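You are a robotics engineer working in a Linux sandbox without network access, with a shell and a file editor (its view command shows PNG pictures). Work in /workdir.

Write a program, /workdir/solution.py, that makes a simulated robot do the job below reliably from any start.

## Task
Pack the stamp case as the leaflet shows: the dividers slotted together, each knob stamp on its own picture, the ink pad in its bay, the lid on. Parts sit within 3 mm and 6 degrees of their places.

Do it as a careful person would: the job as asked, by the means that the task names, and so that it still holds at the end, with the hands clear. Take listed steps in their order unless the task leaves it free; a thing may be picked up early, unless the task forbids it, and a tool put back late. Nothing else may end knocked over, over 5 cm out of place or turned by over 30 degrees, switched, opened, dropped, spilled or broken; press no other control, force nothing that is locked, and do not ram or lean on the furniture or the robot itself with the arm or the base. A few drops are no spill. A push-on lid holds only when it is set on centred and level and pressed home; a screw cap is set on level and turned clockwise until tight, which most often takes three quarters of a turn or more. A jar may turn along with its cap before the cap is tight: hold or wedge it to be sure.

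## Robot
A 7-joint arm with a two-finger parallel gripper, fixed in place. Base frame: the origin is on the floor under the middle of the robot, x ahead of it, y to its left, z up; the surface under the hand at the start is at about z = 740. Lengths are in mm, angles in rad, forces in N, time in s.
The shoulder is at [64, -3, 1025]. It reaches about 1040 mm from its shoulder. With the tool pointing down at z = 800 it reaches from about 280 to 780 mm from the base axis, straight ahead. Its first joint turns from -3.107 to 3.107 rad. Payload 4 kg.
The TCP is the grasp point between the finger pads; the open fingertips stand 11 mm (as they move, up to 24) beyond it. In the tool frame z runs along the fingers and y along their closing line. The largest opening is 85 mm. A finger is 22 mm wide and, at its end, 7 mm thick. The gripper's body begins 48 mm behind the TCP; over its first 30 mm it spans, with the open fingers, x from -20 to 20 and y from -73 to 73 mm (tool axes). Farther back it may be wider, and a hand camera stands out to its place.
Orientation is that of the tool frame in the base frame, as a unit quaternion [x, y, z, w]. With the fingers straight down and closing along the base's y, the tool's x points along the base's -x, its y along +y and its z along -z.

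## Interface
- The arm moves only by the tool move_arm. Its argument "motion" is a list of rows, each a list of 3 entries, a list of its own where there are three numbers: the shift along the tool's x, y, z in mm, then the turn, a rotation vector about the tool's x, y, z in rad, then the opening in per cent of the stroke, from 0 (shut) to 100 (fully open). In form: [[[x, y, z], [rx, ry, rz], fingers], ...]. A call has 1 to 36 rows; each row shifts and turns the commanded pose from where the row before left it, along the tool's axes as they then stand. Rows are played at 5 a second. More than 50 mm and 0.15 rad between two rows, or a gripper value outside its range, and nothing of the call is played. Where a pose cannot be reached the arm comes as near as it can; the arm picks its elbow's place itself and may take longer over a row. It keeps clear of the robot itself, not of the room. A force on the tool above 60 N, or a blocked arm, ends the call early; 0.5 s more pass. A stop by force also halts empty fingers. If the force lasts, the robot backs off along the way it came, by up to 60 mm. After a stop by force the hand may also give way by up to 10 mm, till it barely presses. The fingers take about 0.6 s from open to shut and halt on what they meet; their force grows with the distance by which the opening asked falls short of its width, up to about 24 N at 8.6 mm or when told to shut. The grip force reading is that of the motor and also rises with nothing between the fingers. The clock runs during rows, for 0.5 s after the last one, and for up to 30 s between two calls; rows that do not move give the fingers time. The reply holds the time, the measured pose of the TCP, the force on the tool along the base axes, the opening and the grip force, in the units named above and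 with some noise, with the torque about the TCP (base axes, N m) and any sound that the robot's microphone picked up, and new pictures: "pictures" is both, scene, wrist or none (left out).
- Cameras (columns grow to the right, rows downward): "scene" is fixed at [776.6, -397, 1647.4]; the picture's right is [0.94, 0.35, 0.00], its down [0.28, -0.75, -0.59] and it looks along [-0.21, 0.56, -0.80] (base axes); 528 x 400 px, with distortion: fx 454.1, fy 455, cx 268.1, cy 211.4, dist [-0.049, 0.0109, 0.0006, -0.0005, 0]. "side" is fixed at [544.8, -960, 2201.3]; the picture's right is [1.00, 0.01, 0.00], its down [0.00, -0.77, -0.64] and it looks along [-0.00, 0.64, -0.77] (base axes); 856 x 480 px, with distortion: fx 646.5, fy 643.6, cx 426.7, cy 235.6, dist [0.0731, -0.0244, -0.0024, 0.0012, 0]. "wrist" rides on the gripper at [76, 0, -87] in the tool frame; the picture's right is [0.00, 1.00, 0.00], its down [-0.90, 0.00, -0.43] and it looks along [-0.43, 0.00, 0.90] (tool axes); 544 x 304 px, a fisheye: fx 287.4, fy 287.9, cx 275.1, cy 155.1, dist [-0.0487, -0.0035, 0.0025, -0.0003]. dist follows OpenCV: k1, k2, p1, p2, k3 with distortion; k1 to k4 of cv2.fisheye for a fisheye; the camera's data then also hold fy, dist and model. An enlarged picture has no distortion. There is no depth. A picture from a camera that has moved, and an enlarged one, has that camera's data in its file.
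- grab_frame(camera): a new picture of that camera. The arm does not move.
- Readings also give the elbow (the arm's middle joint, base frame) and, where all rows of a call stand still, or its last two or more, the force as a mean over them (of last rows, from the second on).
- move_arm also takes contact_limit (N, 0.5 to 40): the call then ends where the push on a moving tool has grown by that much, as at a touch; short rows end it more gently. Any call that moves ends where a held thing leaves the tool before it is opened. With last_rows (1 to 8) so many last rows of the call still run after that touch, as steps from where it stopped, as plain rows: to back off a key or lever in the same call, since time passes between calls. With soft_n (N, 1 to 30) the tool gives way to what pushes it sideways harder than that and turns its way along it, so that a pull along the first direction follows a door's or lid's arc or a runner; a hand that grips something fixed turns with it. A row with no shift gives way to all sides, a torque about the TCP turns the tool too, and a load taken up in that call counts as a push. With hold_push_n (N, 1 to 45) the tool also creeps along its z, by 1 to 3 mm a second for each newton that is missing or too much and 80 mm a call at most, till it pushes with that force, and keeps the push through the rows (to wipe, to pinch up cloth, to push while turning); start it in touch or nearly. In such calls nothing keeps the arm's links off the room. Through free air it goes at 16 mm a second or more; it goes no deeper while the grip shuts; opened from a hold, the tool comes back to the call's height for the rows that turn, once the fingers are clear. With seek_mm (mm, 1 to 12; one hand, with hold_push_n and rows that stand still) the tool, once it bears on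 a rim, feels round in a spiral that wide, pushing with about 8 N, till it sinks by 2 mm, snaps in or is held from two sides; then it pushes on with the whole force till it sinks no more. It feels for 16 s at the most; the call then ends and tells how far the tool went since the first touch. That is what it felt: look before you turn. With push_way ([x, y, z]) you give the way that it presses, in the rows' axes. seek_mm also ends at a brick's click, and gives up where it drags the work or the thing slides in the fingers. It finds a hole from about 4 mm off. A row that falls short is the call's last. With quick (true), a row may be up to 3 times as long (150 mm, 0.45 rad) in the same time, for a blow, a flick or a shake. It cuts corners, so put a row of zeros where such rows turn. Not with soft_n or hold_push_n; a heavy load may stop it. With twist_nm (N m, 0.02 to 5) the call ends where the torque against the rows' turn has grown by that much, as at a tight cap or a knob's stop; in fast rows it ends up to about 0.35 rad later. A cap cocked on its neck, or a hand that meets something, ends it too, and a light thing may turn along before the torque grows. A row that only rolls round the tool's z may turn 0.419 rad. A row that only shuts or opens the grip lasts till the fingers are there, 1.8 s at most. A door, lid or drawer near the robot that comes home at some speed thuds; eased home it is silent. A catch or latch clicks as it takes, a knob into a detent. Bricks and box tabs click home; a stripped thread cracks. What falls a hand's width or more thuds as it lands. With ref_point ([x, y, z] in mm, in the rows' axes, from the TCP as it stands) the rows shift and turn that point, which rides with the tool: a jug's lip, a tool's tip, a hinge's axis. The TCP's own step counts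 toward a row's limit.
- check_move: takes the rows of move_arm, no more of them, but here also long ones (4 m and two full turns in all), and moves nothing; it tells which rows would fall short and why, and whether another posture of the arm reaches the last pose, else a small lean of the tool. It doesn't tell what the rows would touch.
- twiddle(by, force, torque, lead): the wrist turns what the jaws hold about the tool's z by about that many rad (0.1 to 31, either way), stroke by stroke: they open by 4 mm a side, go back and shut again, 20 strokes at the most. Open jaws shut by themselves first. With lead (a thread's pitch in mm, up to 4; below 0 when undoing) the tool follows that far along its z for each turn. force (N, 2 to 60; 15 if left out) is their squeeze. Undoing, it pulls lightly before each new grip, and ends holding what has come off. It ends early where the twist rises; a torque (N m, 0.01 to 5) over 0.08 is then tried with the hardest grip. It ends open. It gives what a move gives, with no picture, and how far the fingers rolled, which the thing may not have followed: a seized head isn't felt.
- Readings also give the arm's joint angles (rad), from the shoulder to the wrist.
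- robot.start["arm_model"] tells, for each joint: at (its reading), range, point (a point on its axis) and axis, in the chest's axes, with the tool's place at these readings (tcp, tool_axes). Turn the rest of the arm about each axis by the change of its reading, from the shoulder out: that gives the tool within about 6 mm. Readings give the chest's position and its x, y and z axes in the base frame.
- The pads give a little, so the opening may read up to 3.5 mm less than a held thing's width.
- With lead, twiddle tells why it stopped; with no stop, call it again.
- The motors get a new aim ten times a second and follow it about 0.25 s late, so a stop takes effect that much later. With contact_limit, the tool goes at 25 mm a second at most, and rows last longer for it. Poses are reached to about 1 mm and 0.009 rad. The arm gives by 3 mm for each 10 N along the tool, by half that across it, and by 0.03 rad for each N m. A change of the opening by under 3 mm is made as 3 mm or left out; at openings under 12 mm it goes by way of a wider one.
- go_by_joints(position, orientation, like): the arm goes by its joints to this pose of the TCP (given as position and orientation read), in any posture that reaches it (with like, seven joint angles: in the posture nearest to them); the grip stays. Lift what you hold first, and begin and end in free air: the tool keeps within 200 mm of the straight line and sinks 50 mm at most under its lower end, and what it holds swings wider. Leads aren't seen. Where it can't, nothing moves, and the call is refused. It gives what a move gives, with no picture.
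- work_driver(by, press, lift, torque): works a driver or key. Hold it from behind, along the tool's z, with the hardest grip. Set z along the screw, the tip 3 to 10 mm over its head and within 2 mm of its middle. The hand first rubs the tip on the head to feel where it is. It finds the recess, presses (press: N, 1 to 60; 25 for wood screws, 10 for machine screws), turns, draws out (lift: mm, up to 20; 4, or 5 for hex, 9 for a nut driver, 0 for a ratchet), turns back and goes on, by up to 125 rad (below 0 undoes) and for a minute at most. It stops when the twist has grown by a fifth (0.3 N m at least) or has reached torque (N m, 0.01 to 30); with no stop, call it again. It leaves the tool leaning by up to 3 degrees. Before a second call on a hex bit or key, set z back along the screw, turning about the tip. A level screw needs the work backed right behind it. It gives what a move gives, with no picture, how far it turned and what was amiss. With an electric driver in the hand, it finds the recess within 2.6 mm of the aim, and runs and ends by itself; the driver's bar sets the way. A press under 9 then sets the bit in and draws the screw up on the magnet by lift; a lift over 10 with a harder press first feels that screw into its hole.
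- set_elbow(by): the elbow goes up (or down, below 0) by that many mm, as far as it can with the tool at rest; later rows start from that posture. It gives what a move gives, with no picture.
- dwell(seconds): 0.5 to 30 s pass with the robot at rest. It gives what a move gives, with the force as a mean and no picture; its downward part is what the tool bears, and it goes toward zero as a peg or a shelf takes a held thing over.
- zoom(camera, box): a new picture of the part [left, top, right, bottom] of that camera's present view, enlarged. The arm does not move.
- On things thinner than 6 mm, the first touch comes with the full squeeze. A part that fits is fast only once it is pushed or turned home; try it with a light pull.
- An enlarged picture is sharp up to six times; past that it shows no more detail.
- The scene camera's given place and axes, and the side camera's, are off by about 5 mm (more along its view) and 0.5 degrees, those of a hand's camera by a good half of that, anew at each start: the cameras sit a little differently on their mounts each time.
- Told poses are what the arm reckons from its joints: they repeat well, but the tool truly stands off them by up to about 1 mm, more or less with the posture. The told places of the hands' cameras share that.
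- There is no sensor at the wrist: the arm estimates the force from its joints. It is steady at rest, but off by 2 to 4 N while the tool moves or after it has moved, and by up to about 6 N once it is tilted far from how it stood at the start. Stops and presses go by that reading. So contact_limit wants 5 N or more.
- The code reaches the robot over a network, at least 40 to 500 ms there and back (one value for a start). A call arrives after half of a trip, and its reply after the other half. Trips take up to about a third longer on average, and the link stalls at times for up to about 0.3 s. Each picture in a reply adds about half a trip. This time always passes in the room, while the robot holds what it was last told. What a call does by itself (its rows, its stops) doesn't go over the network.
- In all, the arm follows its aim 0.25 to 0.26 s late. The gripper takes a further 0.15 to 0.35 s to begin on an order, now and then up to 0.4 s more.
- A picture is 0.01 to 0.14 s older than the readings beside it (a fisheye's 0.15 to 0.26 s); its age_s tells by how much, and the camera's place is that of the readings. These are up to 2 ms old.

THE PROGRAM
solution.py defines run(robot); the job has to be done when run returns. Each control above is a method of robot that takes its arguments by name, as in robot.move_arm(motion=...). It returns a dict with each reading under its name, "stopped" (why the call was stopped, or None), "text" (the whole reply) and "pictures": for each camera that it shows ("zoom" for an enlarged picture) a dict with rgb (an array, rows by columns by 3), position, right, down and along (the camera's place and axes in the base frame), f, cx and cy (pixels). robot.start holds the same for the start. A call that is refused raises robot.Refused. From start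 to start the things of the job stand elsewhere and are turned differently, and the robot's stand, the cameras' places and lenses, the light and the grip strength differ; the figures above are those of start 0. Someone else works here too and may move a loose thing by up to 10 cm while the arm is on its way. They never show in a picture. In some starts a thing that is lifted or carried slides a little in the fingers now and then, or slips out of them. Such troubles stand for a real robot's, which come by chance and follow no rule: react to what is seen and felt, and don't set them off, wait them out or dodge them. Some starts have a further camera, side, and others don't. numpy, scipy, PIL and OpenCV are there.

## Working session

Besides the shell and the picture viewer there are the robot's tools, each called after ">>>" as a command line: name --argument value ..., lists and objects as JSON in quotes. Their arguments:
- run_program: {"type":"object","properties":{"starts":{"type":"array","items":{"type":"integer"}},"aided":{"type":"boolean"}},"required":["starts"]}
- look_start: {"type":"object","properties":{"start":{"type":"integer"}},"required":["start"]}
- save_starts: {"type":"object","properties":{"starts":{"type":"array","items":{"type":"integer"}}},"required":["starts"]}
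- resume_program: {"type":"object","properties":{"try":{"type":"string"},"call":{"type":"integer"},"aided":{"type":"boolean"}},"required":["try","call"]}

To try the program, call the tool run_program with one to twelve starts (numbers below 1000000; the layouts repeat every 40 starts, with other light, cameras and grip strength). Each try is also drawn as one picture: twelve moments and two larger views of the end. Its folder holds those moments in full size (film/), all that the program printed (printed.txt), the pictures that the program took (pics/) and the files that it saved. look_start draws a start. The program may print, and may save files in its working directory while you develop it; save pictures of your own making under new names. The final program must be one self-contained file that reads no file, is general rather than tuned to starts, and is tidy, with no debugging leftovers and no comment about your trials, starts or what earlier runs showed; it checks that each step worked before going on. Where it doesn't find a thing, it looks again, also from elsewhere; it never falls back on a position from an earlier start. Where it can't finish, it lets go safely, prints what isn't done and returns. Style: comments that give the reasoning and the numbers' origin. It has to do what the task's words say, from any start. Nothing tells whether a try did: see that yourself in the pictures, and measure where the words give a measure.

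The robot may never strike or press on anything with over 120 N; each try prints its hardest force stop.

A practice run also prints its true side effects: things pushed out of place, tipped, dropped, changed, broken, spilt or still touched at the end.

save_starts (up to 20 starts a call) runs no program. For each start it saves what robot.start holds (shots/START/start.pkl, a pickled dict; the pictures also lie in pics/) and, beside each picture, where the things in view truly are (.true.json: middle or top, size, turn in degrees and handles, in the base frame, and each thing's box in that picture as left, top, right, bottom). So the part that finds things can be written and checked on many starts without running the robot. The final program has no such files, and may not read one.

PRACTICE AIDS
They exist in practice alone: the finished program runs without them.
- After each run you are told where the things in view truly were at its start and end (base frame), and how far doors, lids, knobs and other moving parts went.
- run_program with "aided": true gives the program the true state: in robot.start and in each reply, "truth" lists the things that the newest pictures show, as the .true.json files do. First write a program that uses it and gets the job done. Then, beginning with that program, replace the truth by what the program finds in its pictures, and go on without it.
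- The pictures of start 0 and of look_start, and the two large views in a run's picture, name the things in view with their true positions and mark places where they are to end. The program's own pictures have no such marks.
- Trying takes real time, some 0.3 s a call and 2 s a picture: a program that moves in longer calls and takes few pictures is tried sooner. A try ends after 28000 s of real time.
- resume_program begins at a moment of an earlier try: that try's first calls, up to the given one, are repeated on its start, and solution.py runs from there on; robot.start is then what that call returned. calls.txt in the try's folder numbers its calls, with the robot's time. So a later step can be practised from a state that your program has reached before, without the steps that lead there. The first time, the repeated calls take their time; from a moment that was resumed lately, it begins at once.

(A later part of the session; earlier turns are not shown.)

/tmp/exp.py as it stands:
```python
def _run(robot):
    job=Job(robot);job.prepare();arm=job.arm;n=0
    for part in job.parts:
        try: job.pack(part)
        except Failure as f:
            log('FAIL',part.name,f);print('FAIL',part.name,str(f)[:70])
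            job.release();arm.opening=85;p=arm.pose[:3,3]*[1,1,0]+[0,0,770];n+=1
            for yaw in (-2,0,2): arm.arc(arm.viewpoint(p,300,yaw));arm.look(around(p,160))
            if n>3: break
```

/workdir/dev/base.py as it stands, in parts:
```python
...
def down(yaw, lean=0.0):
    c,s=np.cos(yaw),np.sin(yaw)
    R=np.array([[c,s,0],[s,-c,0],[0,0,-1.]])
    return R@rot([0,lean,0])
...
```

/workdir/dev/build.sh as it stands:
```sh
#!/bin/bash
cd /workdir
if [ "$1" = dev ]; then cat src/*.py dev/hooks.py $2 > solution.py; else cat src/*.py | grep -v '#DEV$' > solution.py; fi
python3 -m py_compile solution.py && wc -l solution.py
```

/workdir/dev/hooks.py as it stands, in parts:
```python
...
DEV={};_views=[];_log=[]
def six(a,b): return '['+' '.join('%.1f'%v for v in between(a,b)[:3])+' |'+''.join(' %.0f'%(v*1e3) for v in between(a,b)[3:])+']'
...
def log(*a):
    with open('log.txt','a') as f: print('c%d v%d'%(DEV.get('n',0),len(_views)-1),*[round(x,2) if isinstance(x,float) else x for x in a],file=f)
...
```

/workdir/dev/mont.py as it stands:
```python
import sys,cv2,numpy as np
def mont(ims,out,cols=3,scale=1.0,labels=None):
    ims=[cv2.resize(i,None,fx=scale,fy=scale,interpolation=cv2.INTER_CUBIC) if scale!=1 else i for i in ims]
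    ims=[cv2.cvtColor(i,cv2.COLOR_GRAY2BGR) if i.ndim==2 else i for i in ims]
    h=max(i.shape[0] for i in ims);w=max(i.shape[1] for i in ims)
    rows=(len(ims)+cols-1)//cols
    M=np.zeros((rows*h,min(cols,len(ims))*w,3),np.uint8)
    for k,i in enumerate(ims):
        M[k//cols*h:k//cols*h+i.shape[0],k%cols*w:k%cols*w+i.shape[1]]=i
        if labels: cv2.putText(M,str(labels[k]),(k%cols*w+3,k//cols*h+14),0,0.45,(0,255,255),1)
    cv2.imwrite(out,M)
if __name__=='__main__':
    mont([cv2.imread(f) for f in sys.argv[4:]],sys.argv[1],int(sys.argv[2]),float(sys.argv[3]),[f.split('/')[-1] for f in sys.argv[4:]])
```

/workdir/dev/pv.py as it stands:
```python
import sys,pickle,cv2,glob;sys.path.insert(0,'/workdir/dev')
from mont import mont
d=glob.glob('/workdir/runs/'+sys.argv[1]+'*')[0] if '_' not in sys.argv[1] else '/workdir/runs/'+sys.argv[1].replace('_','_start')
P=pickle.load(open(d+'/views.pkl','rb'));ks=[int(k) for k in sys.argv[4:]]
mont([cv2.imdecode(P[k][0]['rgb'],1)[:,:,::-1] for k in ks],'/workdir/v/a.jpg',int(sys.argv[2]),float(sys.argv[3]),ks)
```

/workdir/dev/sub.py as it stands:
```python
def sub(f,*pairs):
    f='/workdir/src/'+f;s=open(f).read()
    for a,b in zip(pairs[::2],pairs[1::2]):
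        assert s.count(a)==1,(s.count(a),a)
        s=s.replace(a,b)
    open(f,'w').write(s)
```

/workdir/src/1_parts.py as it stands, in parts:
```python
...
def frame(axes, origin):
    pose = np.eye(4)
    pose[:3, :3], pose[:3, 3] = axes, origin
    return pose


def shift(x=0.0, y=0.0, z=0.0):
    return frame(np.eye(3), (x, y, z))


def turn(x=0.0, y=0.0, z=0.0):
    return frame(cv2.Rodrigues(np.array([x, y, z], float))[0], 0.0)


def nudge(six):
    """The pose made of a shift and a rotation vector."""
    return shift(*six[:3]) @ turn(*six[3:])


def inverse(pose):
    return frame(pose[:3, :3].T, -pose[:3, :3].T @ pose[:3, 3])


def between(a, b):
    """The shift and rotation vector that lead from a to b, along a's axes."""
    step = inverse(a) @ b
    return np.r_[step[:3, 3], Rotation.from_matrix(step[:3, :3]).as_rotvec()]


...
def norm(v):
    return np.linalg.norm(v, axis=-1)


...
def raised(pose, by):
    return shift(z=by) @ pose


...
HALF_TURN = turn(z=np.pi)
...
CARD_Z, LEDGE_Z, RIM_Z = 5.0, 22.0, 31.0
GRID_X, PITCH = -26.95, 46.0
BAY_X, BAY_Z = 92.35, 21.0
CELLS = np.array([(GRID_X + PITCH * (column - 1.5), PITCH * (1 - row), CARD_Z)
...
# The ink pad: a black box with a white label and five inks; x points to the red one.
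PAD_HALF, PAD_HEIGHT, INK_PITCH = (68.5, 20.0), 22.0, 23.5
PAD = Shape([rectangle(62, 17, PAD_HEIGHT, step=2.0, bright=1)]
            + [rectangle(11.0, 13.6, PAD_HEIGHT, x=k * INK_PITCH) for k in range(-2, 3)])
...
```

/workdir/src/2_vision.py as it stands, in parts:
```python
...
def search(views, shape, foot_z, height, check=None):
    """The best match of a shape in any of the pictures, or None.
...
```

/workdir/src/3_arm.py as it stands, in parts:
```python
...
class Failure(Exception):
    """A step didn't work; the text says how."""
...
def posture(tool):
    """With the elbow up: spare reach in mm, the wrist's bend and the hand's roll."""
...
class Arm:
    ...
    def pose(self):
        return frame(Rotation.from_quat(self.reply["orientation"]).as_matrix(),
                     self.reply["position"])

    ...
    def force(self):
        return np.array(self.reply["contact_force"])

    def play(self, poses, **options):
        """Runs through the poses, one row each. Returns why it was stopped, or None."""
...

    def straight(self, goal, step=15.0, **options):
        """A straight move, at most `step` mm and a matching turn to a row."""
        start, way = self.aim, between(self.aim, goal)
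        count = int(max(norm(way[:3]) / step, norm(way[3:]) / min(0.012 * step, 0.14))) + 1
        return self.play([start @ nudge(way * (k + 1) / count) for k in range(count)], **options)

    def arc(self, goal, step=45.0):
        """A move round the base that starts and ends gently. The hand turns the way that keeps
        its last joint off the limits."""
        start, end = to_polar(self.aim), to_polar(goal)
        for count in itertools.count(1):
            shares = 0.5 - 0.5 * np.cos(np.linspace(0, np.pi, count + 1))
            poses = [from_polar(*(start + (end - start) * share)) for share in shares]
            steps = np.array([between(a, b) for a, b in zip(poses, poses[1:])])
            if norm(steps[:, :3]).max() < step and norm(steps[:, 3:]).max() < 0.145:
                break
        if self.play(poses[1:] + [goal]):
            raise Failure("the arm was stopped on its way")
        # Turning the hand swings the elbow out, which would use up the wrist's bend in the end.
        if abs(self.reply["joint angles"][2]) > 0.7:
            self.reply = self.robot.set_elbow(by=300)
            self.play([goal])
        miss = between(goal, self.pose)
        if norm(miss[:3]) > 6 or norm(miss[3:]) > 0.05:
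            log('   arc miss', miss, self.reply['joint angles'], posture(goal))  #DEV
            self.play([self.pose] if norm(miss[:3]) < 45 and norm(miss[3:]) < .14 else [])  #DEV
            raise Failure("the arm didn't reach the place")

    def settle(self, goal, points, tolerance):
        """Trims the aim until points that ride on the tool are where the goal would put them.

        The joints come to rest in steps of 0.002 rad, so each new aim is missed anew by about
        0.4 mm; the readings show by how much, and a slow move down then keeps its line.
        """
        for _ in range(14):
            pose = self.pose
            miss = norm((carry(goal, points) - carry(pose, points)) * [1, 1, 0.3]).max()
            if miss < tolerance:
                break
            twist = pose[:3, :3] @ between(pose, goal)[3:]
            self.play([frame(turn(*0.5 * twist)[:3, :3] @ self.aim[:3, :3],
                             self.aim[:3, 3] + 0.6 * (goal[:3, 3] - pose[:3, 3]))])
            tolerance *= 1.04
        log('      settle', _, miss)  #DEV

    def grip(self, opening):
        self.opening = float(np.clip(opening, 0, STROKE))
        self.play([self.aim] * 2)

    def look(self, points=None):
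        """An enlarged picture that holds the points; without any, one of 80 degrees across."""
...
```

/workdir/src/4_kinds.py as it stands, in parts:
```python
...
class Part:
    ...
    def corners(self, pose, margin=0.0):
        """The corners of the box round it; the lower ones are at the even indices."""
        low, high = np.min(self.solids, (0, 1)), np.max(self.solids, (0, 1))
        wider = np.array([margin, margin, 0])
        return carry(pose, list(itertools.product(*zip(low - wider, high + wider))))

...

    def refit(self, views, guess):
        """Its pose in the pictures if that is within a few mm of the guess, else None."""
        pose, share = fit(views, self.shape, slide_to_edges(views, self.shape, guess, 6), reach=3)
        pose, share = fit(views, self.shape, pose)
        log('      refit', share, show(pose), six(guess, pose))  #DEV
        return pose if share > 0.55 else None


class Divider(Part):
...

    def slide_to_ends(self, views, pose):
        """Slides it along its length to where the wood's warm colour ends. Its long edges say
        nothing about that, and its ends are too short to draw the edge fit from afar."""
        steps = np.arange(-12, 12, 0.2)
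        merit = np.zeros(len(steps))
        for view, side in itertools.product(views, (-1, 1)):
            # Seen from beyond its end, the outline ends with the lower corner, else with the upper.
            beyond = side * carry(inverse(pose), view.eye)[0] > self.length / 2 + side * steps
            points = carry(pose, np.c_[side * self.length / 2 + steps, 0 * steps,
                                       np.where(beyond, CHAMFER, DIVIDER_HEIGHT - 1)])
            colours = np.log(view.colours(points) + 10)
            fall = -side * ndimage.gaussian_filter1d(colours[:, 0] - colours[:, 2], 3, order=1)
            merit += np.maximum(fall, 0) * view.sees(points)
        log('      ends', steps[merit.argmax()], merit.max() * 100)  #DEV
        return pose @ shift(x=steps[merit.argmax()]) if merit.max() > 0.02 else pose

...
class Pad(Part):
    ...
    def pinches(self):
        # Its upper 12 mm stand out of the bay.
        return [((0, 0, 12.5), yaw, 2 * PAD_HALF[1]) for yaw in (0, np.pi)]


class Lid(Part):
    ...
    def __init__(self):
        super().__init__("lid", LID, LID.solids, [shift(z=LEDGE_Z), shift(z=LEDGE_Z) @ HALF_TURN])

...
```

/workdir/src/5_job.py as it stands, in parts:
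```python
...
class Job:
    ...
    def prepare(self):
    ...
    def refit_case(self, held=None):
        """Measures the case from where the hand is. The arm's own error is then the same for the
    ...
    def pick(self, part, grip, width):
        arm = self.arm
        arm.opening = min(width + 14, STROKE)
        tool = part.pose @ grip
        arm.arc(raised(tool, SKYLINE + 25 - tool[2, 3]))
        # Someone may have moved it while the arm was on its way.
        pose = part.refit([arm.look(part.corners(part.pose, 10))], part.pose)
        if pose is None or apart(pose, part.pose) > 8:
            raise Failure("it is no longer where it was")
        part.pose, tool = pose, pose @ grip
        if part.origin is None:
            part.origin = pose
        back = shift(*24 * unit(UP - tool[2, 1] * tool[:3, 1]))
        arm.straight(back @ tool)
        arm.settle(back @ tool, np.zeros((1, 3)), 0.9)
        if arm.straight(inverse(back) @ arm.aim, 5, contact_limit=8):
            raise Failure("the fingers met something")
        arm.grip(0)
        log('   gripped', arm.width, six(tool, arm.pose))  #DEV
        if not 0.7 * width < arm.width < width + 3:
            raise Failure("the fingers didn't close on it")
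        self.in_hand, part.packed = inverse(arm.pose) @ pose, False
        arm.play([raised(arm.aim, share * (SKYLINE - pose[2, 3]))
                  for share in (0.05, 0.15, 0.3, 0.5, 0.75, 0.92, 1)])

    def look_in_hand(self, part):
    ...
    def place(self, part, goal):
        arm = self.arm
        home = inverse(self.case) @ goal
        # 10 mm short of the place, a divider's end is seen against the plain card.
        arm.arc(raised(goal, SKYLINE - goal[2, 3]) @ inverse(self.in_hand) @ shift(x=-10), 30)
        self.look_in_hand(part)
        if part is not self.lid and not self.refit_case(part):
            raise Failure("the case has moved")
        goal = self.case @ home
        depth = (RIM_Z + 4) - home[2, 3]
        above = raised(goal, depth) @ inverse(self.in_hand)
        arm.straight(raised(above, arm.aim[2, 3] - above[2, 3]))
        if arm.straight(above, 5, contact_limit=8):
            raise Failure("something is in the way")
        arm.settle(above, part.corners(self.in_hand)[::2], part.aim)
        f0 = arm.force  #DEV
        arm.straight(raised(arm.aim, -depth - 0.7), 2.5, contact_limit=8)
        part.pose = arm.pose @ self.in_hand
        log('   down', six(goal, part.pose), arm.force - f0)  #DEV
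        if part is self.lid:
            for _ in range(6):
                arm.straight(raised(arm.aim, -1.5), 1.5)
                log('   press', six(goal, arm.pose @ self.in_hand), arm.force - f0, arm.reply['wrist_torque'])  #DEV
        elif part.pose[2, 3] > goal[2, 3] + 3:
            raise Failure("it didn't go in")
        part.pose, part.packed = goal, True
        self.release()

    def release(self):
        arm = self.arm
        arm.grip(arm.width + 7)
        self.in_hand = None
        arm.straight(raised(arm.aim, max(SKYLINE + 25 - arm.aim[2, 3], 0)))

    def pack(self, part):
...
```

View /workdir/v/a.jpg

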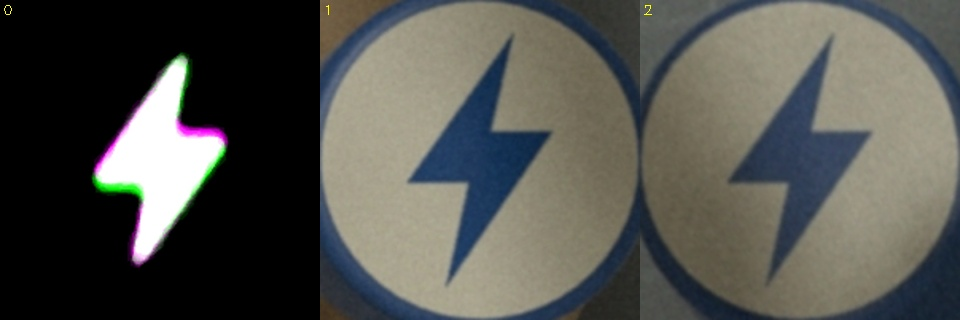

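```bash
cd /workdir && python3 - <<'E'
import sys;sys.path.insert(0,'dev')
from sub import sub
sub('1_parts.py','BAY_X, BAY_Z = 92.35, 21.0','BAY_X, BAY_Z = 92.35, 22.0','PAD_HALF, PAD_HEIGHT, INK_PITCH = (68.5, 20.0), 22.0, 23.5','PAD_HALF, PAD_HEIGHT, INK_PITCH = (68.5, 21.0), 23.0, 23.5')
sub('4_kinds.py','[shift(z=LEDGE_Z), shift(z=LEDGE_Z) @ HALF_TURN]','[shift(z=23), shift(z=23) @ HALF_TURN]','(0, 0, 12.5), yaw, 2 * PAD','(0, 0, 13), yaw, 2 * PAD')
sub('5_job.py','''            for _ in range(6):
                arm.straight(raised(arm.aim, -1.5), 1.5)
''','''            for _ in range(9):
                if arm.force[2] > 42: break
                arm.straight(raised(arm.aim, -4), 2)
''','''        elif part.pose[2, 3] > goal[2, 3] + 3:
            raise Failure("it didn't go in")
''','''        elif part.pose[2, 3] > goal[2, 3] + 3:
            arm.grip(arm.width + 3)
            arm.grip(0)
            arm.straight(goal @ inverse(self.in_hand), 2.5, contact_limit=12)
            log('   down again', six(goal, arm.pose @ self.in_hand), arm.force - f0, arm.width)  #DEV
''')
E
dev/build.sh dev /tmp/exp.py
```

```text
1322 solution.py
```

>>> run_program --starts '[1,2,3,4]'

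```text
start 1: the program ran to its end; ended at 786 s after 440 calls; force stops 0; side effects: none; picture: runs/021_start1/film.png
truly, at the start (base frame, mm): stamp case middle [506.0, 266.0, 762.0], turned -45.0 degrees; long divider middle [621.0, 20.0, 764.0], turned -45.0 degrees; long divider middle [644.0, 43.0, 764.0], turned -45.0 degrees; short divider middle [551.0, -50.0, 764.0], turned -45.0 degrees; short divider middle [574.0, -27.0, 764.0], turned -45.0 degrees; short divider middle [598.0, -4.0, 764.0], turned -45.0 degrees; sun knob stamp middle [169.0, 323.0, 772.0], turned -133.0 degrees; cloud knob stamp middle [209.0, 393.0, 772.0], turned -150.0 degrees; raindrop knob stamp middle [168.0, 441.0, 772.0], turned -61.0 degrees; lightning knob stamp middle [298.0, 623.0, 772.0], turned 149.0 degrees; clover knob stamp middle [326.0, 510.0, 772.0], turned -169.0 degrees; apple knob stamp middle [308.0, 327.0, 772.0], turned 41.0 degrees; spruce knob stamp middle [240.0, 536.0, 772.0], turned -63.0 degrees; blossom knob stamp middle [405.0, 547.0, 772.0], turned 117.0 degrees; note knob stamp middle [149.0, 541.0, 772.0], turned -46.0 degrees; diamond knob stamp middle [273.0, 458.0, 772.0], turned -34.0 degrees
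truly, at the end (base frame, mm): stamp case middle [506.0, 266.0, 762.0], turned -45.0 degrees; long divider middle [504.0, 301.0, 765.0], turned 135.0 degrees; long divider middle [471.0, 269.0, 765.0], turned 135.0 degrees; short divider middle [519.0, 252.0, 765.0], turned -135.0 degrees; short divider middle [487.0, 285.0, 765.0], turned -135.0 degrees; short divider middle [455.0, 318.0, 765.0], turned -135.0 degrees; sun knob stamp middle [471.0, 366.0, 777.0], turned -135.0 degrees; cloud knob stamp middle [504.0, 334.0, 777.0], turned -44.0 degrees; raindrop knob stamp middle [537.0, 300.0, 777.0], turned -45.0 degrees; lightning knob stamp middle [570.0, 268.0, 777.0], turned 135.0 degrees; clover knob stamp middle [439.0, 334.0, 777.0], turned -46.0 degrees; apple knob stamp middle [471.0, 302.0, 777.0], turned -45.0 degrees; spruce knob stamp middle [504.0, 268.0, 777.0], turned -45.0 degrees; blossom knob stamp middle [536.0, 236.0, 777.0], turned 99.0 degrees; note knob stamp middle [406.0, 301.0, 777.0], turned -45.0 degrees; diamond knob stamp middle [438.0, 269.0, 777.0], turned -45.0 degrees
FAIL arrow stamp the arm didn't reach the place
't reach the place")
<run_path>.Failure: the arm didn't reach the place

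During handling of the above exception, another exception occurred:

Traceback (most recent call last):
  File "solution.py", line 1311, in run
    try: _run(_Count(robot))
         ~~~~^^^^^^^^^^^^^^^
  File "solution.py", line 1321, in _run
    for yaw in (-2,0,2): arm.arc(arm.viewpoint(p,300,yaw));arm.look(around(p,160))
                         ~~~~~~~^^^^^^^^^^^^^^^^^^^^^^^^^^
  File "solution.py", line 836, in arc
    raise Failure("the arm didn't reach the place")
<run_path>.Failure: the arm didn't reach the place

start 2: the program ran to its end; ended at 501 s after 284 calls; force stops 0; side effects: none; picture: runs/021_start2/film.png
truly, at the start (base frame, mm): stamp case middle [533.0, 341.0, 762.0], turned -45.0 degrees; long divider middle [653.0, 53.0, 764.0], turned -45.0 degrees; long divider middle [677.0, 76.0, 764.0], turned -45.0 degrees; short divider middle [583.0, -17.0, 764.0], turned -45.0 degrees; short divider middle [606.0, 6.0, 764.0], turned -45.0 degrees; short divider middle [630.0, 29.0, 764.0], turned -45.0 degrees; sun knob stamp middle [157.0, 544.0, 772.0], turned 75.0 degrees; cloud knob stamp middle [279.0, 393.0, 772.0], turned 48.0 degrees; raindrop knob stamp middle [223.0, 442.0, 772.0], turned 32.0 degrees; lightning knob stamp middle [307.0, 478.0, 772.0], turned -63.0 degrees; clover knob stamp middle [435.0, 594.0, 772.0], turned 69.0 degrees; apple knob stamp middle [355.0, 659.0, 772.0], turned -9.0 degrees; spruce knob stamp middle [355.0, 409.0, 772.0], turned -134.0 degrees; blossom knob stamp middle [388.0, 546.0, 772.0], turned -139.0 degrees; note knob stamp middle [249.0, 684.0, 770.0], turned -58.0 degrees; diamond knob stamp middle [256.0, 529.0, 772.0], turned -40.0 degrees
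truly, at the end (base frame, mm): stamp case middle [533.0, 341.0, 762.0], turned -45.0 degrees; long divider middle [530.0, 377.0, 765.0], turned 135.0 degrees; long divider middle [498.0, 344.0, 765.0], turned 135.0 degrees; short divider middle [546.0, 327.0, 765.0], turned -135.0 degrees; short divider middle [514.0, 360.0, 765.0], turned -135.0 degrees; short divider middle [481.0, 393.0, 765.0], turned -136.0 degrees; sun knob stamp middle [498.0, 441.0, 777.0], turned 89.0 degrees; cloud knob stamp middle [531.0, 409.0, 777.0], turned -46.0 degrees; raindrop knob stamp middle [562.0, 376.0, 777.0], turned -45.0 degrees; lightning knob stamp middle [608.0, 340.0, 781.0], turned -24.0 degrees; clover knob stamp middle [436.0, 594.0, 772.0], turned 69.0 degrees; apple knob stamp middle [355.0, 659.0, 772.0], turned -9.0 degrees; spruce knob stamp middle [355.0, 409.0, 772.0], turned -134.0 degrees; blossom knob stamp middle [389.0, 546.0, 772.0], turned -139.0 degrees; note knob stamp middle [248.0, 684.0, 770.0], turned -58.0 degrees; diamond knob stamp middle [256.0, 529.0, 772.0], turned -40.0 degrees
FAIL lightning stamp the arm didn't reach the place
't reach the place")
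<run_path>.Failure: the arm didn't reach the place

During handling of the above exception, another exception occurred:

Traceback (most recent call last):
  File "solution.py", line 1311, in run
    try: _run(_Count(robot))
         ~~~~^^^^^^^^^^^^^^^
  File "solution.py", line 1321, in _run
    for yaw in (-2,0,2): arm.arc(arm.viewpoint(p,300,yaw));arm.look(around(p,160))
                         ~~~~~~~^^^^^^^^^^^^^^^^^^^^^^^^^^
  File "solution.py", line 836, in arc
    raise Failure("the arm didn't reach the place")
<run_path>.Failure: the arm didn't reach the place

start 3: the program ran to its end; ended at 899 s after 502 calls; force stops 0; side effects: none; picture: runs/021_start3/film.png
truly, at the start (base frame, mm): stamp case middle [631.0, 237.0, 762.0], turned -45.0 degrees; long divider middle [751.0, -52.0, 764.0], turned -45.0 degrees; long divider middle [775.0, -29.0, 764.0], turned -45.0 degrees; short divider middle [681.0, -122.0, 764.0], turned -45.0 degrees; short divider middle [704.0, -99.0, 764.0], turned -45.0 degrees; short divider middle [728.0, -75.0, 764.0], turned -45.0 degrees; sun knob stamp middle [275.0, 510.0, 769.0], turned -55.0 degrees; cloud knob stamp middle [366.0, 322.0, 772.0], turned -130.0 degrees; raindrop knob stamp middle [272.0, 399.0, 772.0], turned 135.0 degrees; lightning knob stamp middle [524.0, 484.0, 772.0], turned -129.0 degrees; clover knob stamp middle [463.0, 535.0, 772.0], turned 17.0 degrees; apple knob stamp middle [456.0, 322.0, 772.0], turned -36.0 degrees; spruce knob stamp middle [447.0, 423.0, 772.0], turned -111.0 degrees; blossom knob stamp middle [400.0, 260.0, 772.0], turned -55.0 degrees; note knob stamp middle [346.0, 579.0, 769.0], turned 145.0 degrees; diamond knob stamp middle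 [364.0, 411.0, 772.0], turned 163.0 degrees
truly, at the end (base frame, mm): stamp case middle [633.0, 237.0, 762.0], turned -45.0 degrees; long divider middle [630.0, 272.0, 765.0], turned 135.0 degrees; long divider middle [597.0, 240.0, 765.0], turned 134.0 degrees; short divider middle [682.0, -120.0, 764.0], turned -45.0 degrees; short divider middle [613.0, 256.0, 765.0], turned -135.0 degrees; short divider middle [581.0, 289.0, 765.0], turned -135.0 degrees; sun knob stamp middle [598.0, 338.0, 777.0], turned -45.0 degrees; cloud knob stamp middle [631.0, 305.0, 777.0], turned -46.0 degrees; raindrop knob stamp middle [663.0, 273.0, 777.0], turned -45.0 degrees; lightning knob stamp middle [695.0, 239.0, 777.0], turned -45.0 degrees; clover knob stamp middle [565.0, 304.0, 777.0], turned -46.0 degrees; apple knob stamp middle [598.0, 273.0, 777.0], turned -46.0 degrees; spruce knob stamp middle [629.0, 240.0, 777.0], turned -45.0 degrees; blossom knob stamp middle [662.0, 207.0, 777.0], turned -45.0 degrees; note knob stamp middle [532.0, 274.0, 777.0], turned -45.0 degrees; diamond knob stamp middle [565.0, 241.0, 777.0], turned 135.0 degrees
FAIL long divider not seen
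FAIL short divider it slipped out of the fingers

start 4: the program ran to its end; ended at 875 s after 507 calls; force stops 0; side effects: none; picture: runs/021_start4/film.png
truly, at the start (base frame, mm): stamp case middle [605.0, 343.0, 762.0], turned -45.0 degrees; long divider middle [727.0, 55.0, 764.0], turned -45.0 degrees; long divider middle [750.0, 78.0, 764.0], turned -45.0 degrees; short divider middle [657.0, -15.0, 764.0], turned -45.0 degrees; short divider middle [680.0, 8.0, 764.0], turned -45.0 degrees; short divider middle [704.0, 32.0, 764.0], turned -45.0 degrees; sun knob stamp middle [279.0, 346.0, 772.0], turned 156.0 degrees; cloud knob stamp middle [333.0, 404.0, 772.0], turned -117.0 degrees; raindrop knob stamp middle [274.0, 476.0, 772.0], turned -61.0 degrees; lightning knob stamp middle [479.0, 579.0, 772.0], turned -50.0 degrees; clover knob stamp middle [401.0, 667.0, 772.0], turned -92.0 degrees; apple knob stamp middle [402.0, 310.0, 772.0], turned 124.0 degrees; spruce knob stamp middle [524.0, 504.0, 772.0], turned 21.0 degrees; blossom knob stamp middle [380.0, 582.0, 772.0], turned -51.0 degrees; note knob stamp middle [311.0, 632.0, 772.0], turned -39.0 degrees; diamond knob stamp middle [359.0, 514.0, 772.0], turned -93.0 degrees
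truly, at the end (base frame, mm): stamp case middle [605.0, 344.0, 762.0], turned -45.0 degrees; long divider middle [602.0, 378.0, 765.0], turned 135.0 degrees; long divider middle [570.0, 346.0, 765.0], turned 135.0 degrees; short divider middle [618.0, 330.0, 765.0], turned -135.0 degrees; short divider middle [586.0, 362.0, 765.0], turned -135.0 degrees; short divider middle [553.0, 394.0, 765.0], turned -135.0 degrees; cloud knob stamp middle [378.0, 360.0, 772.0], turned -119.0 degrees; raindrop knob stamp middle [635.0, 380.0, 777.0], turned -45.0 degrees; lightning knob stamp middle [667.0, 347.0, 777.0], turned -44.0 degrees; clover knob stamp middle [537.0, 411.0, 777.0], turned -45.0 degrees; apple knob stamp middle [570.0, 379.0, 777.0], turned -44.0 degrees; spruce knob stamp middle [602.0, 347.0, 777.0], turned -45.0 degrees; blossom knob stamp middle [635.0, 314.0, 777.0], turned -45.0 degrees; note knob stamp middle [503.0, 378.0, 777.0], turned -44.0 degrees; diamond knob stamp middle [537.0, 347.0, 777.0], turned -45.0 degrees; crown knob stamp middle [570.0, 314.0, 777.0], turned -45.0 degrees
FAIL long divider not seen
FAIL sun stamp it can't be made out in the fingers
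FAIL cloud stamp it is no longer where it was
```

```bash
cd /workdir && for s in 1 2 3 4; do echo == $s; grep -E -B3 "FAIL" runs/021_start$s/log.txt | cut -c1-230; grep -E "again|SOUND|cal |press" runs/021_start$s/log.txt | cut -c1-130; done; cat > dev/slips.py <<'E'
import sys,re,glob
for f in sorted(sum((glob.glob(f'/workdir/runs/{a}*/log.txt') for a in sys.argv[1:]),[])):
    for l in open(f):
        m=re.search(r'(in hand|OFF).*\[(.*)\|(.*)\]',l)
        if m:
            a=[abs(float(x)) for x in (m[2]+m[3]).split()]
            if max(a[:3])>1.6 or max(a[3:])>35: print(f[14:25],l.strip())
E
python3 dev/slips.py 021
```

```text
== 1
c434 v128 arrow stamp
c434 v128    grip 0.0 24.4 [-1.8, 0.6] [0, 0]
c435 v128    arc miss [ 0.63  2.    5.7  -0.   -0.   -0.  ] [1.681, 0.503, 0.234, 1.998, -0.182, 0.66, -1.606] (np.float64(322.27845407796207), np.float64(0.6691931343838767), np.float64(-1.798961154247732))
c436 v128 FAIL arrow stamp the arm didn't reach the place
c49 v21 cal [3.6 3.5 2.9 | -4 2 0] [506.6 266.5 748.2 | yaw -45.2 tilt 0.2] 0.18 95
== 2
c275 v89       settle 2 0.61
c277 v89    gripped 24.8 [-0.7 -0.4 0.9 | 0 -2 0]
c279 v89    arc miss [-0.83 -0.79  6.57 -0.   -0.    0.  ] [0.737, 0.93, 0.368, 1.014, -0.312, 1.25, -0.682] (np.float64(87.22593760712095), np.float64(1.2360619328511615), np.float64(-0.8543488258034745))
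c280 v89 FAIL lightning stamp the arm didn't reach the place
c47 v21 cal [0.7 -2.4 -5.1 | 6 1 1] [532.4 341.1 747.8 | yaw -45.6 tilt 0.1] 0.18 96
== 3
c120 v46    STOP stopped in row 5: the force on the tool changed by as much as was aske [611.9 223.1 801.6 | yaw -45.6 tilt 180.0] [-0.6  0.6  3.4] 2.4
c120 v46    down again [-0.2 0.5 15.9 | -1 2 -2] [-0.2 -0.4  2.2] 2.4
c126 v48       refit 0.44 [596.0 240.3 752.3 | yaw 134.5 tilt 0.0] [0.0 0.1 0.3 | 1 0 -2] free 0.54 [0.2 0.0 2.6 | 3 -15 1]
c126 v48 FAIL long divider not seen
--
c202 v70       settle 2 0.29
c204 v70    gripped 2.4 [0.0 -0.3 0.1 | -0 -2 -3]
c205 v70    STOP stopped in row 7: the held thing left the tool; the commanded pose is  [681.6 -119.6 843.4 | yaw 134.6 tilt 179.8] [ 1.2  0.7 -0.2] 0.0
c205 v70 FAIL short divider it slipped out of the fingers
c48 v21 cal [2.7 0.4 -3.0 | -7 3 -2] [631.4 237.4 746.7 | yaw -45.4 tilt 0.1] 0.19 96
c120 v46    down again [-0.2 0.5 15.9 | -1 2 -2] [-0.2 -0.4  2.2] 2.4
c159 v56    down again [-0.4 0.1 15.5 | 2 -3 1] [-1.2 -2.4 -0.4] 2.4
c489 v145    press [0.8 -0.6 -1.6 | -5 0 0] [-3.4  0.7  5.7] [-0.18, -0.15, 0.38]
c490 v145    press [0.8 -0.5 -1.8 | -4 -2 1] [-5.7  0.3 12.4] [-0.34, -0.13, 0.1]
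c491 v145    press [0.8 -0.8 -2.0 | -8 -3 1] [-7.9 -1.1 18.1] [-0.07, 0.12, 0.17]
c492 v145    press [0.7 -1.0 -2.1 | -8 -3 1] [-9.8 -1.9 22.8] [-0.11, 0.17, 0.21]
c493 v145    press [0.7 -1.1 -2.3 | -11 -4 2] [-12.3  -3.1  28.8] [-0.11, 0.24, 0.17]
c494 v145    press [0.5 -1.4 -2.3 | -13 -3 2] [-14.2  -3.9  34.6] [-0.16, 0.36, 0.19]
c495 v145    press [0.4 -1.7 -2.4 | -15 -2 2] [-14.7  -4.5  39.9] [-0.15, 0.47, 0.22]
c496 v145    press [0.6 -2.1 -2.6 | -17 -3 2] [-17.1  -5.4  45.6] [-0.18, 0.53, 0.19]
== 4
c93 v38    STOP stopped in row 6: the force on the tool changed by as much as was aske [618.3 362.8 806.2 | yaw -45.0 tilt 179.7] [3.  1.5 1.5] 2.3
c93 v38    down again [0.3 -0.8 21.4 | -2 -0 0] [0.4 1.3 2.4] 2.3
c99 v40       refit 0.51 [601.0 377.5 752.4 | yaw 135.2 tilt 0.0] [-0.2 1.2 0.0 | -0 -0 1] free 0.51 [-0.0 -0.0 -0.4 | -1 1 -0]
c99 v40 FAIL long divider not seen
--
c219 v76       disc sun 2.48 [277.8 346.7 746.9 | yaw 155.7 tilt 0.3]
c221 v76       settle 1 0.42
c223 v76    gripped 24.8 [0.0 0.2 1.0 | 1 -2 -0]
c226 v77 FAIL sun stamp it can't be made out in the fingers
c235 v80 cloud stamp
c235 v80    grip 0.0 24.4 [-1.7, -0.1] [0, 0]
c238 v81 FAIL cloud stamp it is no longer where it was
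c44 v21 cal [0.6 -1.0 2.4 | -0 3 -0] [603.9 343.6 746.6 | yaw -44.9 tilt 0.1] 0.24 95
c93 v38    down again [0.3 -0.8 21.4 | -2 -0 0] [0.4 1.3 2.4] 2.3
c493 v146    press [-0.2 -1.1 -1.2 | -5 -3 -1] [-0.6 -0.8  9.4] [0.23, 0.29, -0.1]
c494 v146    press [-0.1 -1.2 -1.4 | -7 -2 -2] [-1.6 -2.3 14. ] [0.16, 0.33, -0.08]
c495 v146    press [-0.3 -1.4 -1.7 | -8 0 -2] [-4.6 -3.3 19.4] [0.11, 0.38, -0.03]
c496 v146    press [-0.0 -1.8 -1.7 | -15 1 -1] [-5.3 -4.9 23.8] [0.21, 0.36, 0.2]
c497 v146    press [0.0 -2.2 -1.9 | -20 -1 2] [-9.  -6.  29.4] [0.3, 0.31, -0.05]
c498 v146    press [0.1 -2.6 -2.2 | -23 -3 2] [-10.   -7.8  34.8] [0.35, 0.4, 0.09]
c499 v146    press [0.2 -2.9 -2.3 | -24 -5 3] [-12.1  -9.2  40.4] [0.32, 0.48, 0.08]
c500 v146    press [0.2 -3.2 -2.3 | -24 -5 3] [-14.2 -10.6  46.1] [0.27, 0.59, 0.07]
c501 v146    press [0.0 -3.6 -2.4 | -28 -4 3] [-16.4 -12.1  51.6] [0.22, 0.67, 0.08]
021_start1/ c141 v49    OFF long divider [0.2 0.6 -2.0 | -0 1 -1]
021_start3/ c375 v115    in hand note stamp 24.4 [3.2 2.2 -3.2 | 5 -11 50]
021_start3/ c433 v130    in hand arrow stamp 24.4 [-0.1 0.7 -3.1 | -4 -3 -0]
021_start3/ c481 v145    in hand lid 70.0 [1.7 -0.3 -1.8 | -21 1 5]
021_start4/ c313 v101    in hand apple stamp 24.8 [-1.1 -0.5 0.2 | -14 1 69]
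021_start4/ c410 v126    in hand crown stamp 24.4 [-0.4 -1.5 -3.7 | -7 -1 -139]
```

```bash
cd /workdir && for s in 3 4; do grep -E -B7 -A4 "down again" runs/021_start$s/log.txt | grep -v "ends" | sed 's/the force on the tool changed by as much as was aske//' | cut -c1-150; done; grep -h -E "STOP|  down" runs/021_start[12]/log.txt | sed 's/the force on the tool changed by as much as was ask//' | head -9;  python3 dev/pv.py 021_4 4 0.7 37 38 39 40 76 77 78 79
```

```text
c111 v45       refit 0.79 [589.7 248.9 813.5 | yaw 135.0 tilt 0.0] [0.6 -0.7 -0.1 | -0 -0 4] free 0.77 [0.1 -0.0 -0.9 | -1 -13 0]
c111 v45    in hand long divider 2.4 [0.6 -0.7 -0.1 | -0 -0 4]
c112 v46       case 0.87 [-0.1 -0.3 0.1 | -0 0 0]
c116 v46       settle 2 0.42
c117 v46    STOP stopped in row 9:  [611.9 223.1 801.7 | yaw -45.6 tilt 180.0] [-0.6  0.5  3.6] 2.4
c117 v46    down [-0.2 0.5 16.0 | -1 2 -2] [-0.2 -0.5  2.4]
c120 v46    STOP stopped in row 5:  [611.9 223.1 801.6 | yaw -45.6 tilt 180.0] [-0.6  0.6  3.4] 2.4
c120 v46    down again [-0.2 0.5 15.9 | -1 2 -2] [-0.2 -0.4  2.2] 2.4
c126 v48       refit 0.44 [596.0 240.3 752.3 | yaw 134.5 tilt 0.0] [0.0 0.1 0.3 | 1 0 -2] free 0.54 [0.2 0.0 2.6 | 3 -15 1]
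c126 v48 FAIL long divider not seen
c134 v51 short divider
--
c147 v55       refit 0.96 [573.9 282.5 815.0 | yaw -135.1 tilt 0.4] [-0.2 0.2 -0.0 | -1 -0 0] free 0.93 [0.1 -0.1 0.3 | -3 -7 0]
c147 v55    in hand short divider 2.4 [-0.2 0.2 -0.0 | -1 -0 0]
c148 v56       case 0.9 [-0.2 0.4 0.1 | -1 0 -1]
c155 v56       settle 5 0.5
c156 v56    STOP stopped in row 8:  [580.7 290.0 802.3 | yaw 44.5 tilt 179.7] [-1.9  0.1  4.2] 2.4
c156 v56    down [-0.4 -0.0 17.2 | 2 -3 1] [-1.1 -1.   2.9]
c159 v56    STOP stopped in row 5:  [580.8 289.9 800.6 | yaw 44.5 tilt 179.7] [-2.  -1.3  0.9] 2.4
c159 v56    down again [-0.4 0.1 15.5 | 2 -3 1] [-1.2 -2.4 -0.4] 2.4
c165 v58       refit 0.93 [580.4 289.9 751.6 | yaw -135.2 tilt 0.1] [-0.2 -0.0 -0.5 | -2 -0 4] free 0.95 [-0.0 -0.1 -0.2 | -5 1 -0]
c166 v59       case 0.96 [0.1 -0.6 0.2 | 0 0 1]
c166 v59    OFF short divider [-0.8 -0.1 -0.7 | -2 -0 3]
c166 v59 short divider
c80 v37       refit 0.91 [594.7 386.2 812.5 | yaw 135.0 tilt 0.1] [-0.2 -0.6 -0.4 | 0 -1 0] free 1.0 [0.1 0.0 -0.6 | 1 2 -0]
c80 v37    in hand long divider 2.3 [-0.2 -0.6 -0.4 | 0 -1 0]
c81 v38       case 0.89 [0.7 0.2 0.8 | -1 2 0]
c89 v38       settle 6 0.56
c90 v38    STOP stopped in row 7:  [618.4 362.8 806.4 | yaw -45.0 tilt 179.6] [1.5 1.3 1.3] 2.3
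c90 v38    down [0.5 -0.9 21.8 | -2 -7 0] [-1.1  1.1  2.2]
c93 v38    STOP stopped in row 6:  [618.3 362.8 806.2 | yaw -45.0 tilt 179.7] [3.  1.5 1.5] 2.3
c93 v38    down again [0.3 -0.8 21.4 | -2 -0 0] [0.4 1.3 2.4] 2.3
c99 v40       refit 0.51 [601.0 377.5 752.4 | yaw 135.2 tilt 0.0] [-0.2 1.2 0.0 | -0 -0 1] free 0.51 [-0.0 -0.0 -0.4 | -1 1 -0]
c99 v40 FAIL long divider not seen
c107 v43 long divider
c99 v38    down [0.2 -0.6 -0.3 | -8 1 -2] [0.3 0.1 1.9]
c134 v46    down [-0.3 -0.0 -0.1 | -2 1 -2] [ 1.3 -0.1  3.1]
c159 v54    down [-0.2 0.1 0.1 | -1 -1 -0] [-3.4  0.3  5.7]
c186 v62    down [0.2 0.7 -1.1 | 4 -1 -0] [-1.6 -1.7  4.6]
c213 v70    down [0.1 -0.2 -0.9 | -1 3 3] [ 0.   0.6 -1.7]
c235 v76    STOP stopped in row 13:  [471.7 367.3 808.9 | yaw -15.4 tilt 179.0] [-1.1 -0.4  0.7] 24.8
c235 v76    down [-0.4 -0.2 0.0 | -2 -1 -5] [-1.1 -0.3  1.8]
c254 v81    down [0.2 0.0 0.2 | -3 -1 8] [-1.1 -1.1  4. ]
c272 v86    down [1.0 0.2 0.3 | 2 2 9] [-1.5 -1.2  4.1]
```

View /workdir/v/a.jpg

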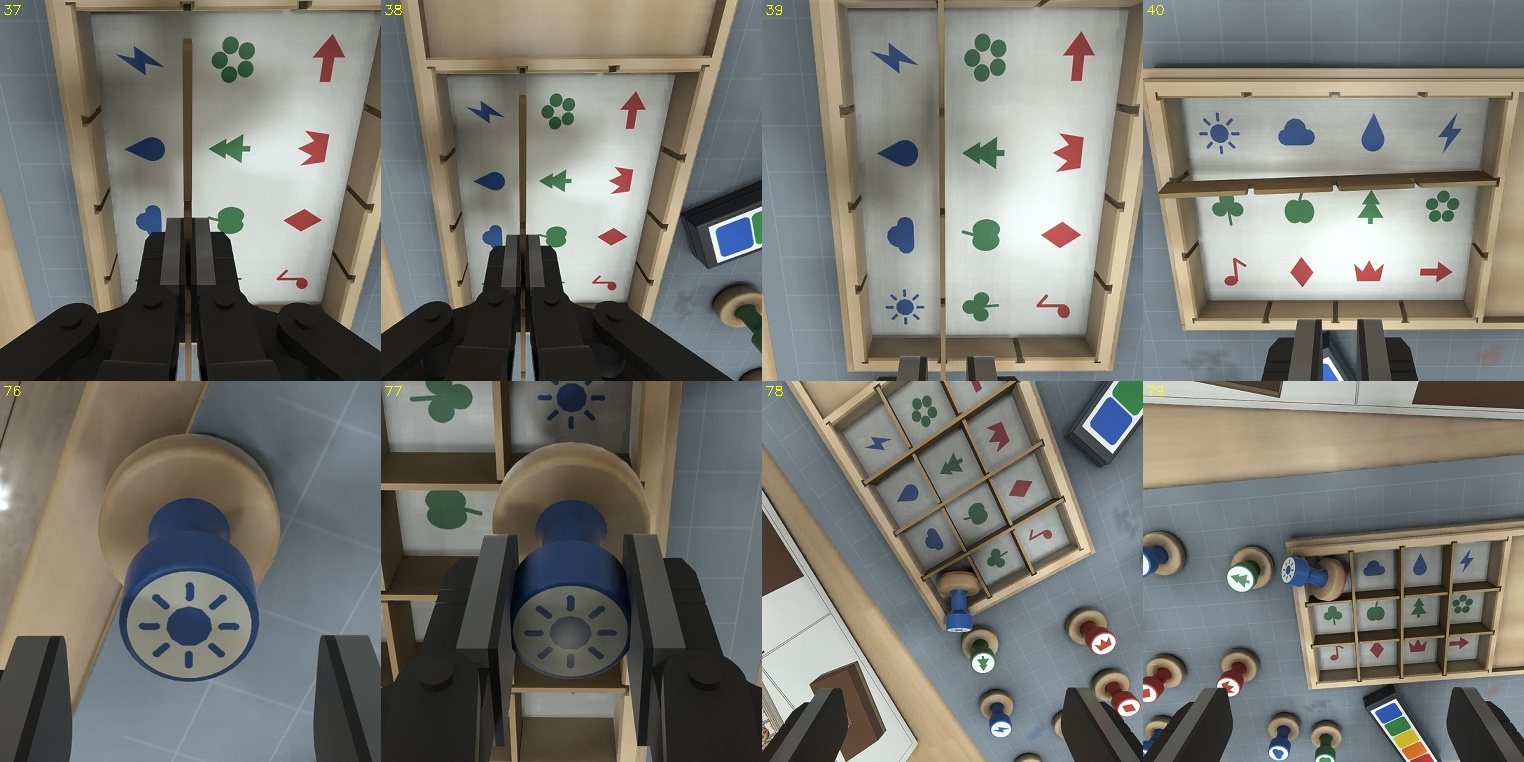

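```bash
cd /workdir
python3 - <<'E'
import sys;sys.path.insert(0,'dev')
from sub import sub
s=open('src/3_arm.py').read()
a=s.index('    def straight(');b=s.index('    def arc(')
s=s[:a]+'''    def straight(self, *goals, step=15.0, **options):
        """Straight moves from goal to goal, at most `step` mm and a matching turn to a row."""
        poses = []
        for start, goal in zip((self.aim,) + goals, goals):
            way = between(start, goal)
            count = int(max(norm(way[:3]) / step, norm(way[3:]) / min(0.012 * step, 0.14))) + 1
            poses += [start @ nudge(way * (k + 1) / count) for k in range(count)]
        return self.play(poses, **options)

    def is_at(self, goal, tolerance):
        miss = between(goal, self.pose)
        return max(norm(miss[:3]), 130 * norm(miss[3:])) < tolerance     # 130: half the lid

'''+s[b:]
a=s.index('        # Turning the hand swings');b=s.index('    def settle(')
s=s[:a]+'''        # Turning the hand swings the elbow out, which would use up the wrist's bend in the end.
        if abs(self.reply["joint angles"][2]) > 0.7:
            self.reply = self.robot.set_elbow(by=300)
        if not self.is_at(goal, 15):    # a joint is at its limit: start anew with the elbow up
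            log('   ARC MISS', six(goal, self.pose), self.reply['joint angles'], np.round(posture(goal), 2))  #DEV
            try:
                self.reply = self.robot.go_by_joints(
                    position=goal[:3, 3].tolist(),
                    orientation=Rotation.from_matrix(goal[:3, :3]).as_quat().tolist(),
                    like=[float(end[0]), 0.6, 0, 1.4, 0, 1.2, float(posture(goal)[2])])
            except self.robot.Refused:
                self.straight(self.pose, step=45)
                raise Failure("the arm didn't reach the place") from None
        if not self.is_at(goal, 1.8):   # after a stop the commanded pose is only roughly known
            self.aim = self.pose
            self.straight(goal)

'''+s[b:]
open('src/3_arm.py','w').write(s)
sub('4_kinds.py','''    def refit(self, views, guess):
        """Its pose in the pictures''','''    def way_in(self, grip):
        """The poses through which it goes to its home, in the home's frame. The first is 5 mm over
        the case's rim; the last presses it down."""
        return [shift(z=RIM_Z + 5 - self.homes[0][2, 3]), shift(z=-1)]

    def refit(self, views, guess):
        """Its pose in the pictures''','''    def slide_to_ends(''','''    def way_in(self, grip):
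        """The grooves leave it only 0.7 mm of play lengthwise. So the end that the camera sees goes
        in first and is pushed against its groove's back; then the other end swings down."""
        side = np.sign(grip[0, 0])
        end = shift(x=side * self.length / 2)
        return [end @ shift(side * push, 0, z) @ turn(y=side * rise / self.length) @ inverse(end)
                for push, z, rise in ((-1, 31, 11), (-1, 20, 11), (0.8, 20, 11), (1.2, 20, 0),
                                      (0.3, 17, 0), (0.3, -1.5, 0))]

    def slide_to_ends(''')
s=open('src/5_job.py').read()
a=s.index('        depth = (RIM_Z + 4)');b=s.index('        part.pose, part.packed = goal, True')
s=s[:a]+'''        if not self.insert(part, goal):
            raise Failure("it didn't go in")
'''+s[b:]
s=s.replace('''    def release(self):''','''    def insert(self, part, goal):
        """Lines the held part up over its place and lowers it. Tells whether it got down."""
        arm, grip = self.arm, inverse(self.in_hand)
        above, *onward = [goal @ pose @ grip for pose in part.way_in(grip)]
        arm.straight(raised(above, arm.aim[2, 3] - above[2, 3]))
        if arm.straight(above, step=5, contact_limit=8):
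            return False
        arm.settle(above, part.corners(self.in_hand)[::2], part.aim)
        trim = arm.aim @ inverse(above)
        f0 = arm.force  #DEV
        arm.straight(*(trim @ pose for pose in onward), step=2.5, contact_limit=15)
        log('   down', six(goal, arm.pose @ self.in_hand), arm.force - f0)  #DEV
        return (arm.pose @ self.in_hand)[2, 3] < goal[2, 3] + 3

    def release(self):''').replace("arm.aim, 5, contact","arm.aim, step=5, contact")
open('src/5_job.py','w').write(s)
E
cat > /tmp/exp2.py <<'E'
def _run(robot):
    job=Job(robot);job.read_stamps=lambda t:None;job.prepare();arm=job.arm
    ins=job.insert
    def test(part,goal):
        for dx,dy in ((0,0),(1,0),(-1,0),(0,1.2),(0,-1.2),(1.7,0),(-1.7,0),(1,-1),(-1,1)):
            h=job.in_hand.copy();top=arm.aim
            ok=ins(part,goal@shift(dx,dy))
            arm.straight(raised(arm.aim,top[2,3]-arm.aim[2,3]),step=6);arm.arc(top)
            g=arm.pose@h;v=arm.look(part.corners(g,10));p=part.refit([v],g)
            home=inverse(job.case)@goal;c=job.case;job.refit_case(part);goal=job.case@home
            log('TEST',dx,dy,ok,six(c,job.case))
            if not ok:
                arm.arc(raised(part.origin,60)@inverse(h));arm.straight(raised(part.origin,12)@inverse(h));arm.settle(raised(part.origin,12)@inverse(h),np.zeros((1,3)),.6)
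                arm.straight(raised(arm.aim,-13),step=3,contact_limit=10);arm.grip(14);arm.grip(0);job.in_hand=inverse(arm.pose)@part.origin
                arm.straight(raised(arm.aim,63));arm.arc(top);job.look_in_hand(part)
            elif p is not None: job.in_hand=inverse(arm.pose)@p
        return ins(part,goal)
    for k,part in enumerate(job.dividers):
        job.insert=test if k in(1,3) else ins
        job.pack(part)
E
dev/build.sh dev /tmp/exp2.py
```

```text
1357 solution.py
```

>>> run_program --starts '[0]'

```text
start 0: the program ran to its end; ended at 433 s after 245 calls; force stops 0; side effects: none; picture: runs/022_start0/film.png
truly, at the start (base frame, mm): stamp case middle [603.0, 277.0, 762.0], turned -45.0 degrees; long divider middle [726.0, -10.0, 764.0], turned -45.0 degrees; long divider middle [749.0, 14.0, 764.0], turned -45.0 degrees; short divider middle [656.0, -80.0, 764.0], turned -45.0 degrees; short divider middle [680.0, -57.0, 764.0], turned -45.0 degrees; short divider middle [703.0, -33.0, 764.0], turned -45.0 degrees; sun knob stamp middle [149.0, 426.0, 772.0], turned -39.0 degrees; cloud knob stamp middle [427.0, 461.0, 772.0], turned 41.0 degrees; raindrop knob stamp middle [271.0, 409.0, 772.0], turned -61.0 degrees; lightning knob stamp middle [350.0, 532.0, 772.0], turned -143.0 degrees; clover knob stamp middle [459.0, 544.0, 772.0], turned -48.0 degrees; apple knob stamp middle [416.0, 338.0, 772.0], turned 115.0 degrees; spruce knob stamp middle [322.0, 358.0, 772.0], turned -64.0 degrees; blossom knob stamp middle [318.0, 464.0, 772.0], turned 82.0 degrees; note knob stamp middle [194.0, 377.0, 772.0], turned 110.0 degrees; diamond knob stamp middle [527.0, 458.0, 772.0], turned -44.0 degrees
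truly, at the end (base frame, mm): stamp case middle [603.0, 271.0, 762.0], turned -44.0 degrees; long divider middle [600.0, 307.0, 765.0], turned 136.0 degrees; long divider middle [567.0, 274.0, 765.0], turned 136.0 degrees; short divider middle [657.0, -80.0, 764.0], turned -45.0 degrees; short divider middle [680.0, -56.0, 764.0], turned -45.0 degrees; short divider middle [704.0, -33.0, 764.0], turned -45.0 degrees; sun knob stamp middle [149.0, 426.0, 772.0], turned -39.0 degrees; cloud knob stamp middle [427.0, 460.0, 772.0], turned 41.0 degrees; raindrop knob stamp middle [271.0, 409.0, 772.0], turned -61.0 degrees; lightning knob stamp middle [350.0, 532.0, 772.0], turned -143.0 degrees; clover knob stamp middle [459.0, 544.0, 772.0], turned -48.0 degrees; apple knob stamp middle [417.0, 338.0, 772.0], turned 115.0 degrees; spruce knob stamp middle [322.0, 358.0, 772.0], turned -64.0 degrees; blossom knob stamp middle [318.0, 464.0, 772.0], turned 82.0 degrees; note knob stamp middle [194.0, 377.0, 772.0], turned 110.0 degrees; diamond knob stamp middle [527.0, 458.0, 772.0], turned -44.0 degrees
Traceback (most recent call last):
  File "solution.py", line 1335, in run
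    try: _run(_Count(robot))
         ~~~~^^^^^^^^^^^^^^^
  File "solution.py", line 1357, in _run
    job.pack(part)
    ~~~~~~~~^^^^^^
  File "solution.py", line 1301, in pack
    raise Failure("not packed")
<run_path>.Failure: not packed
```

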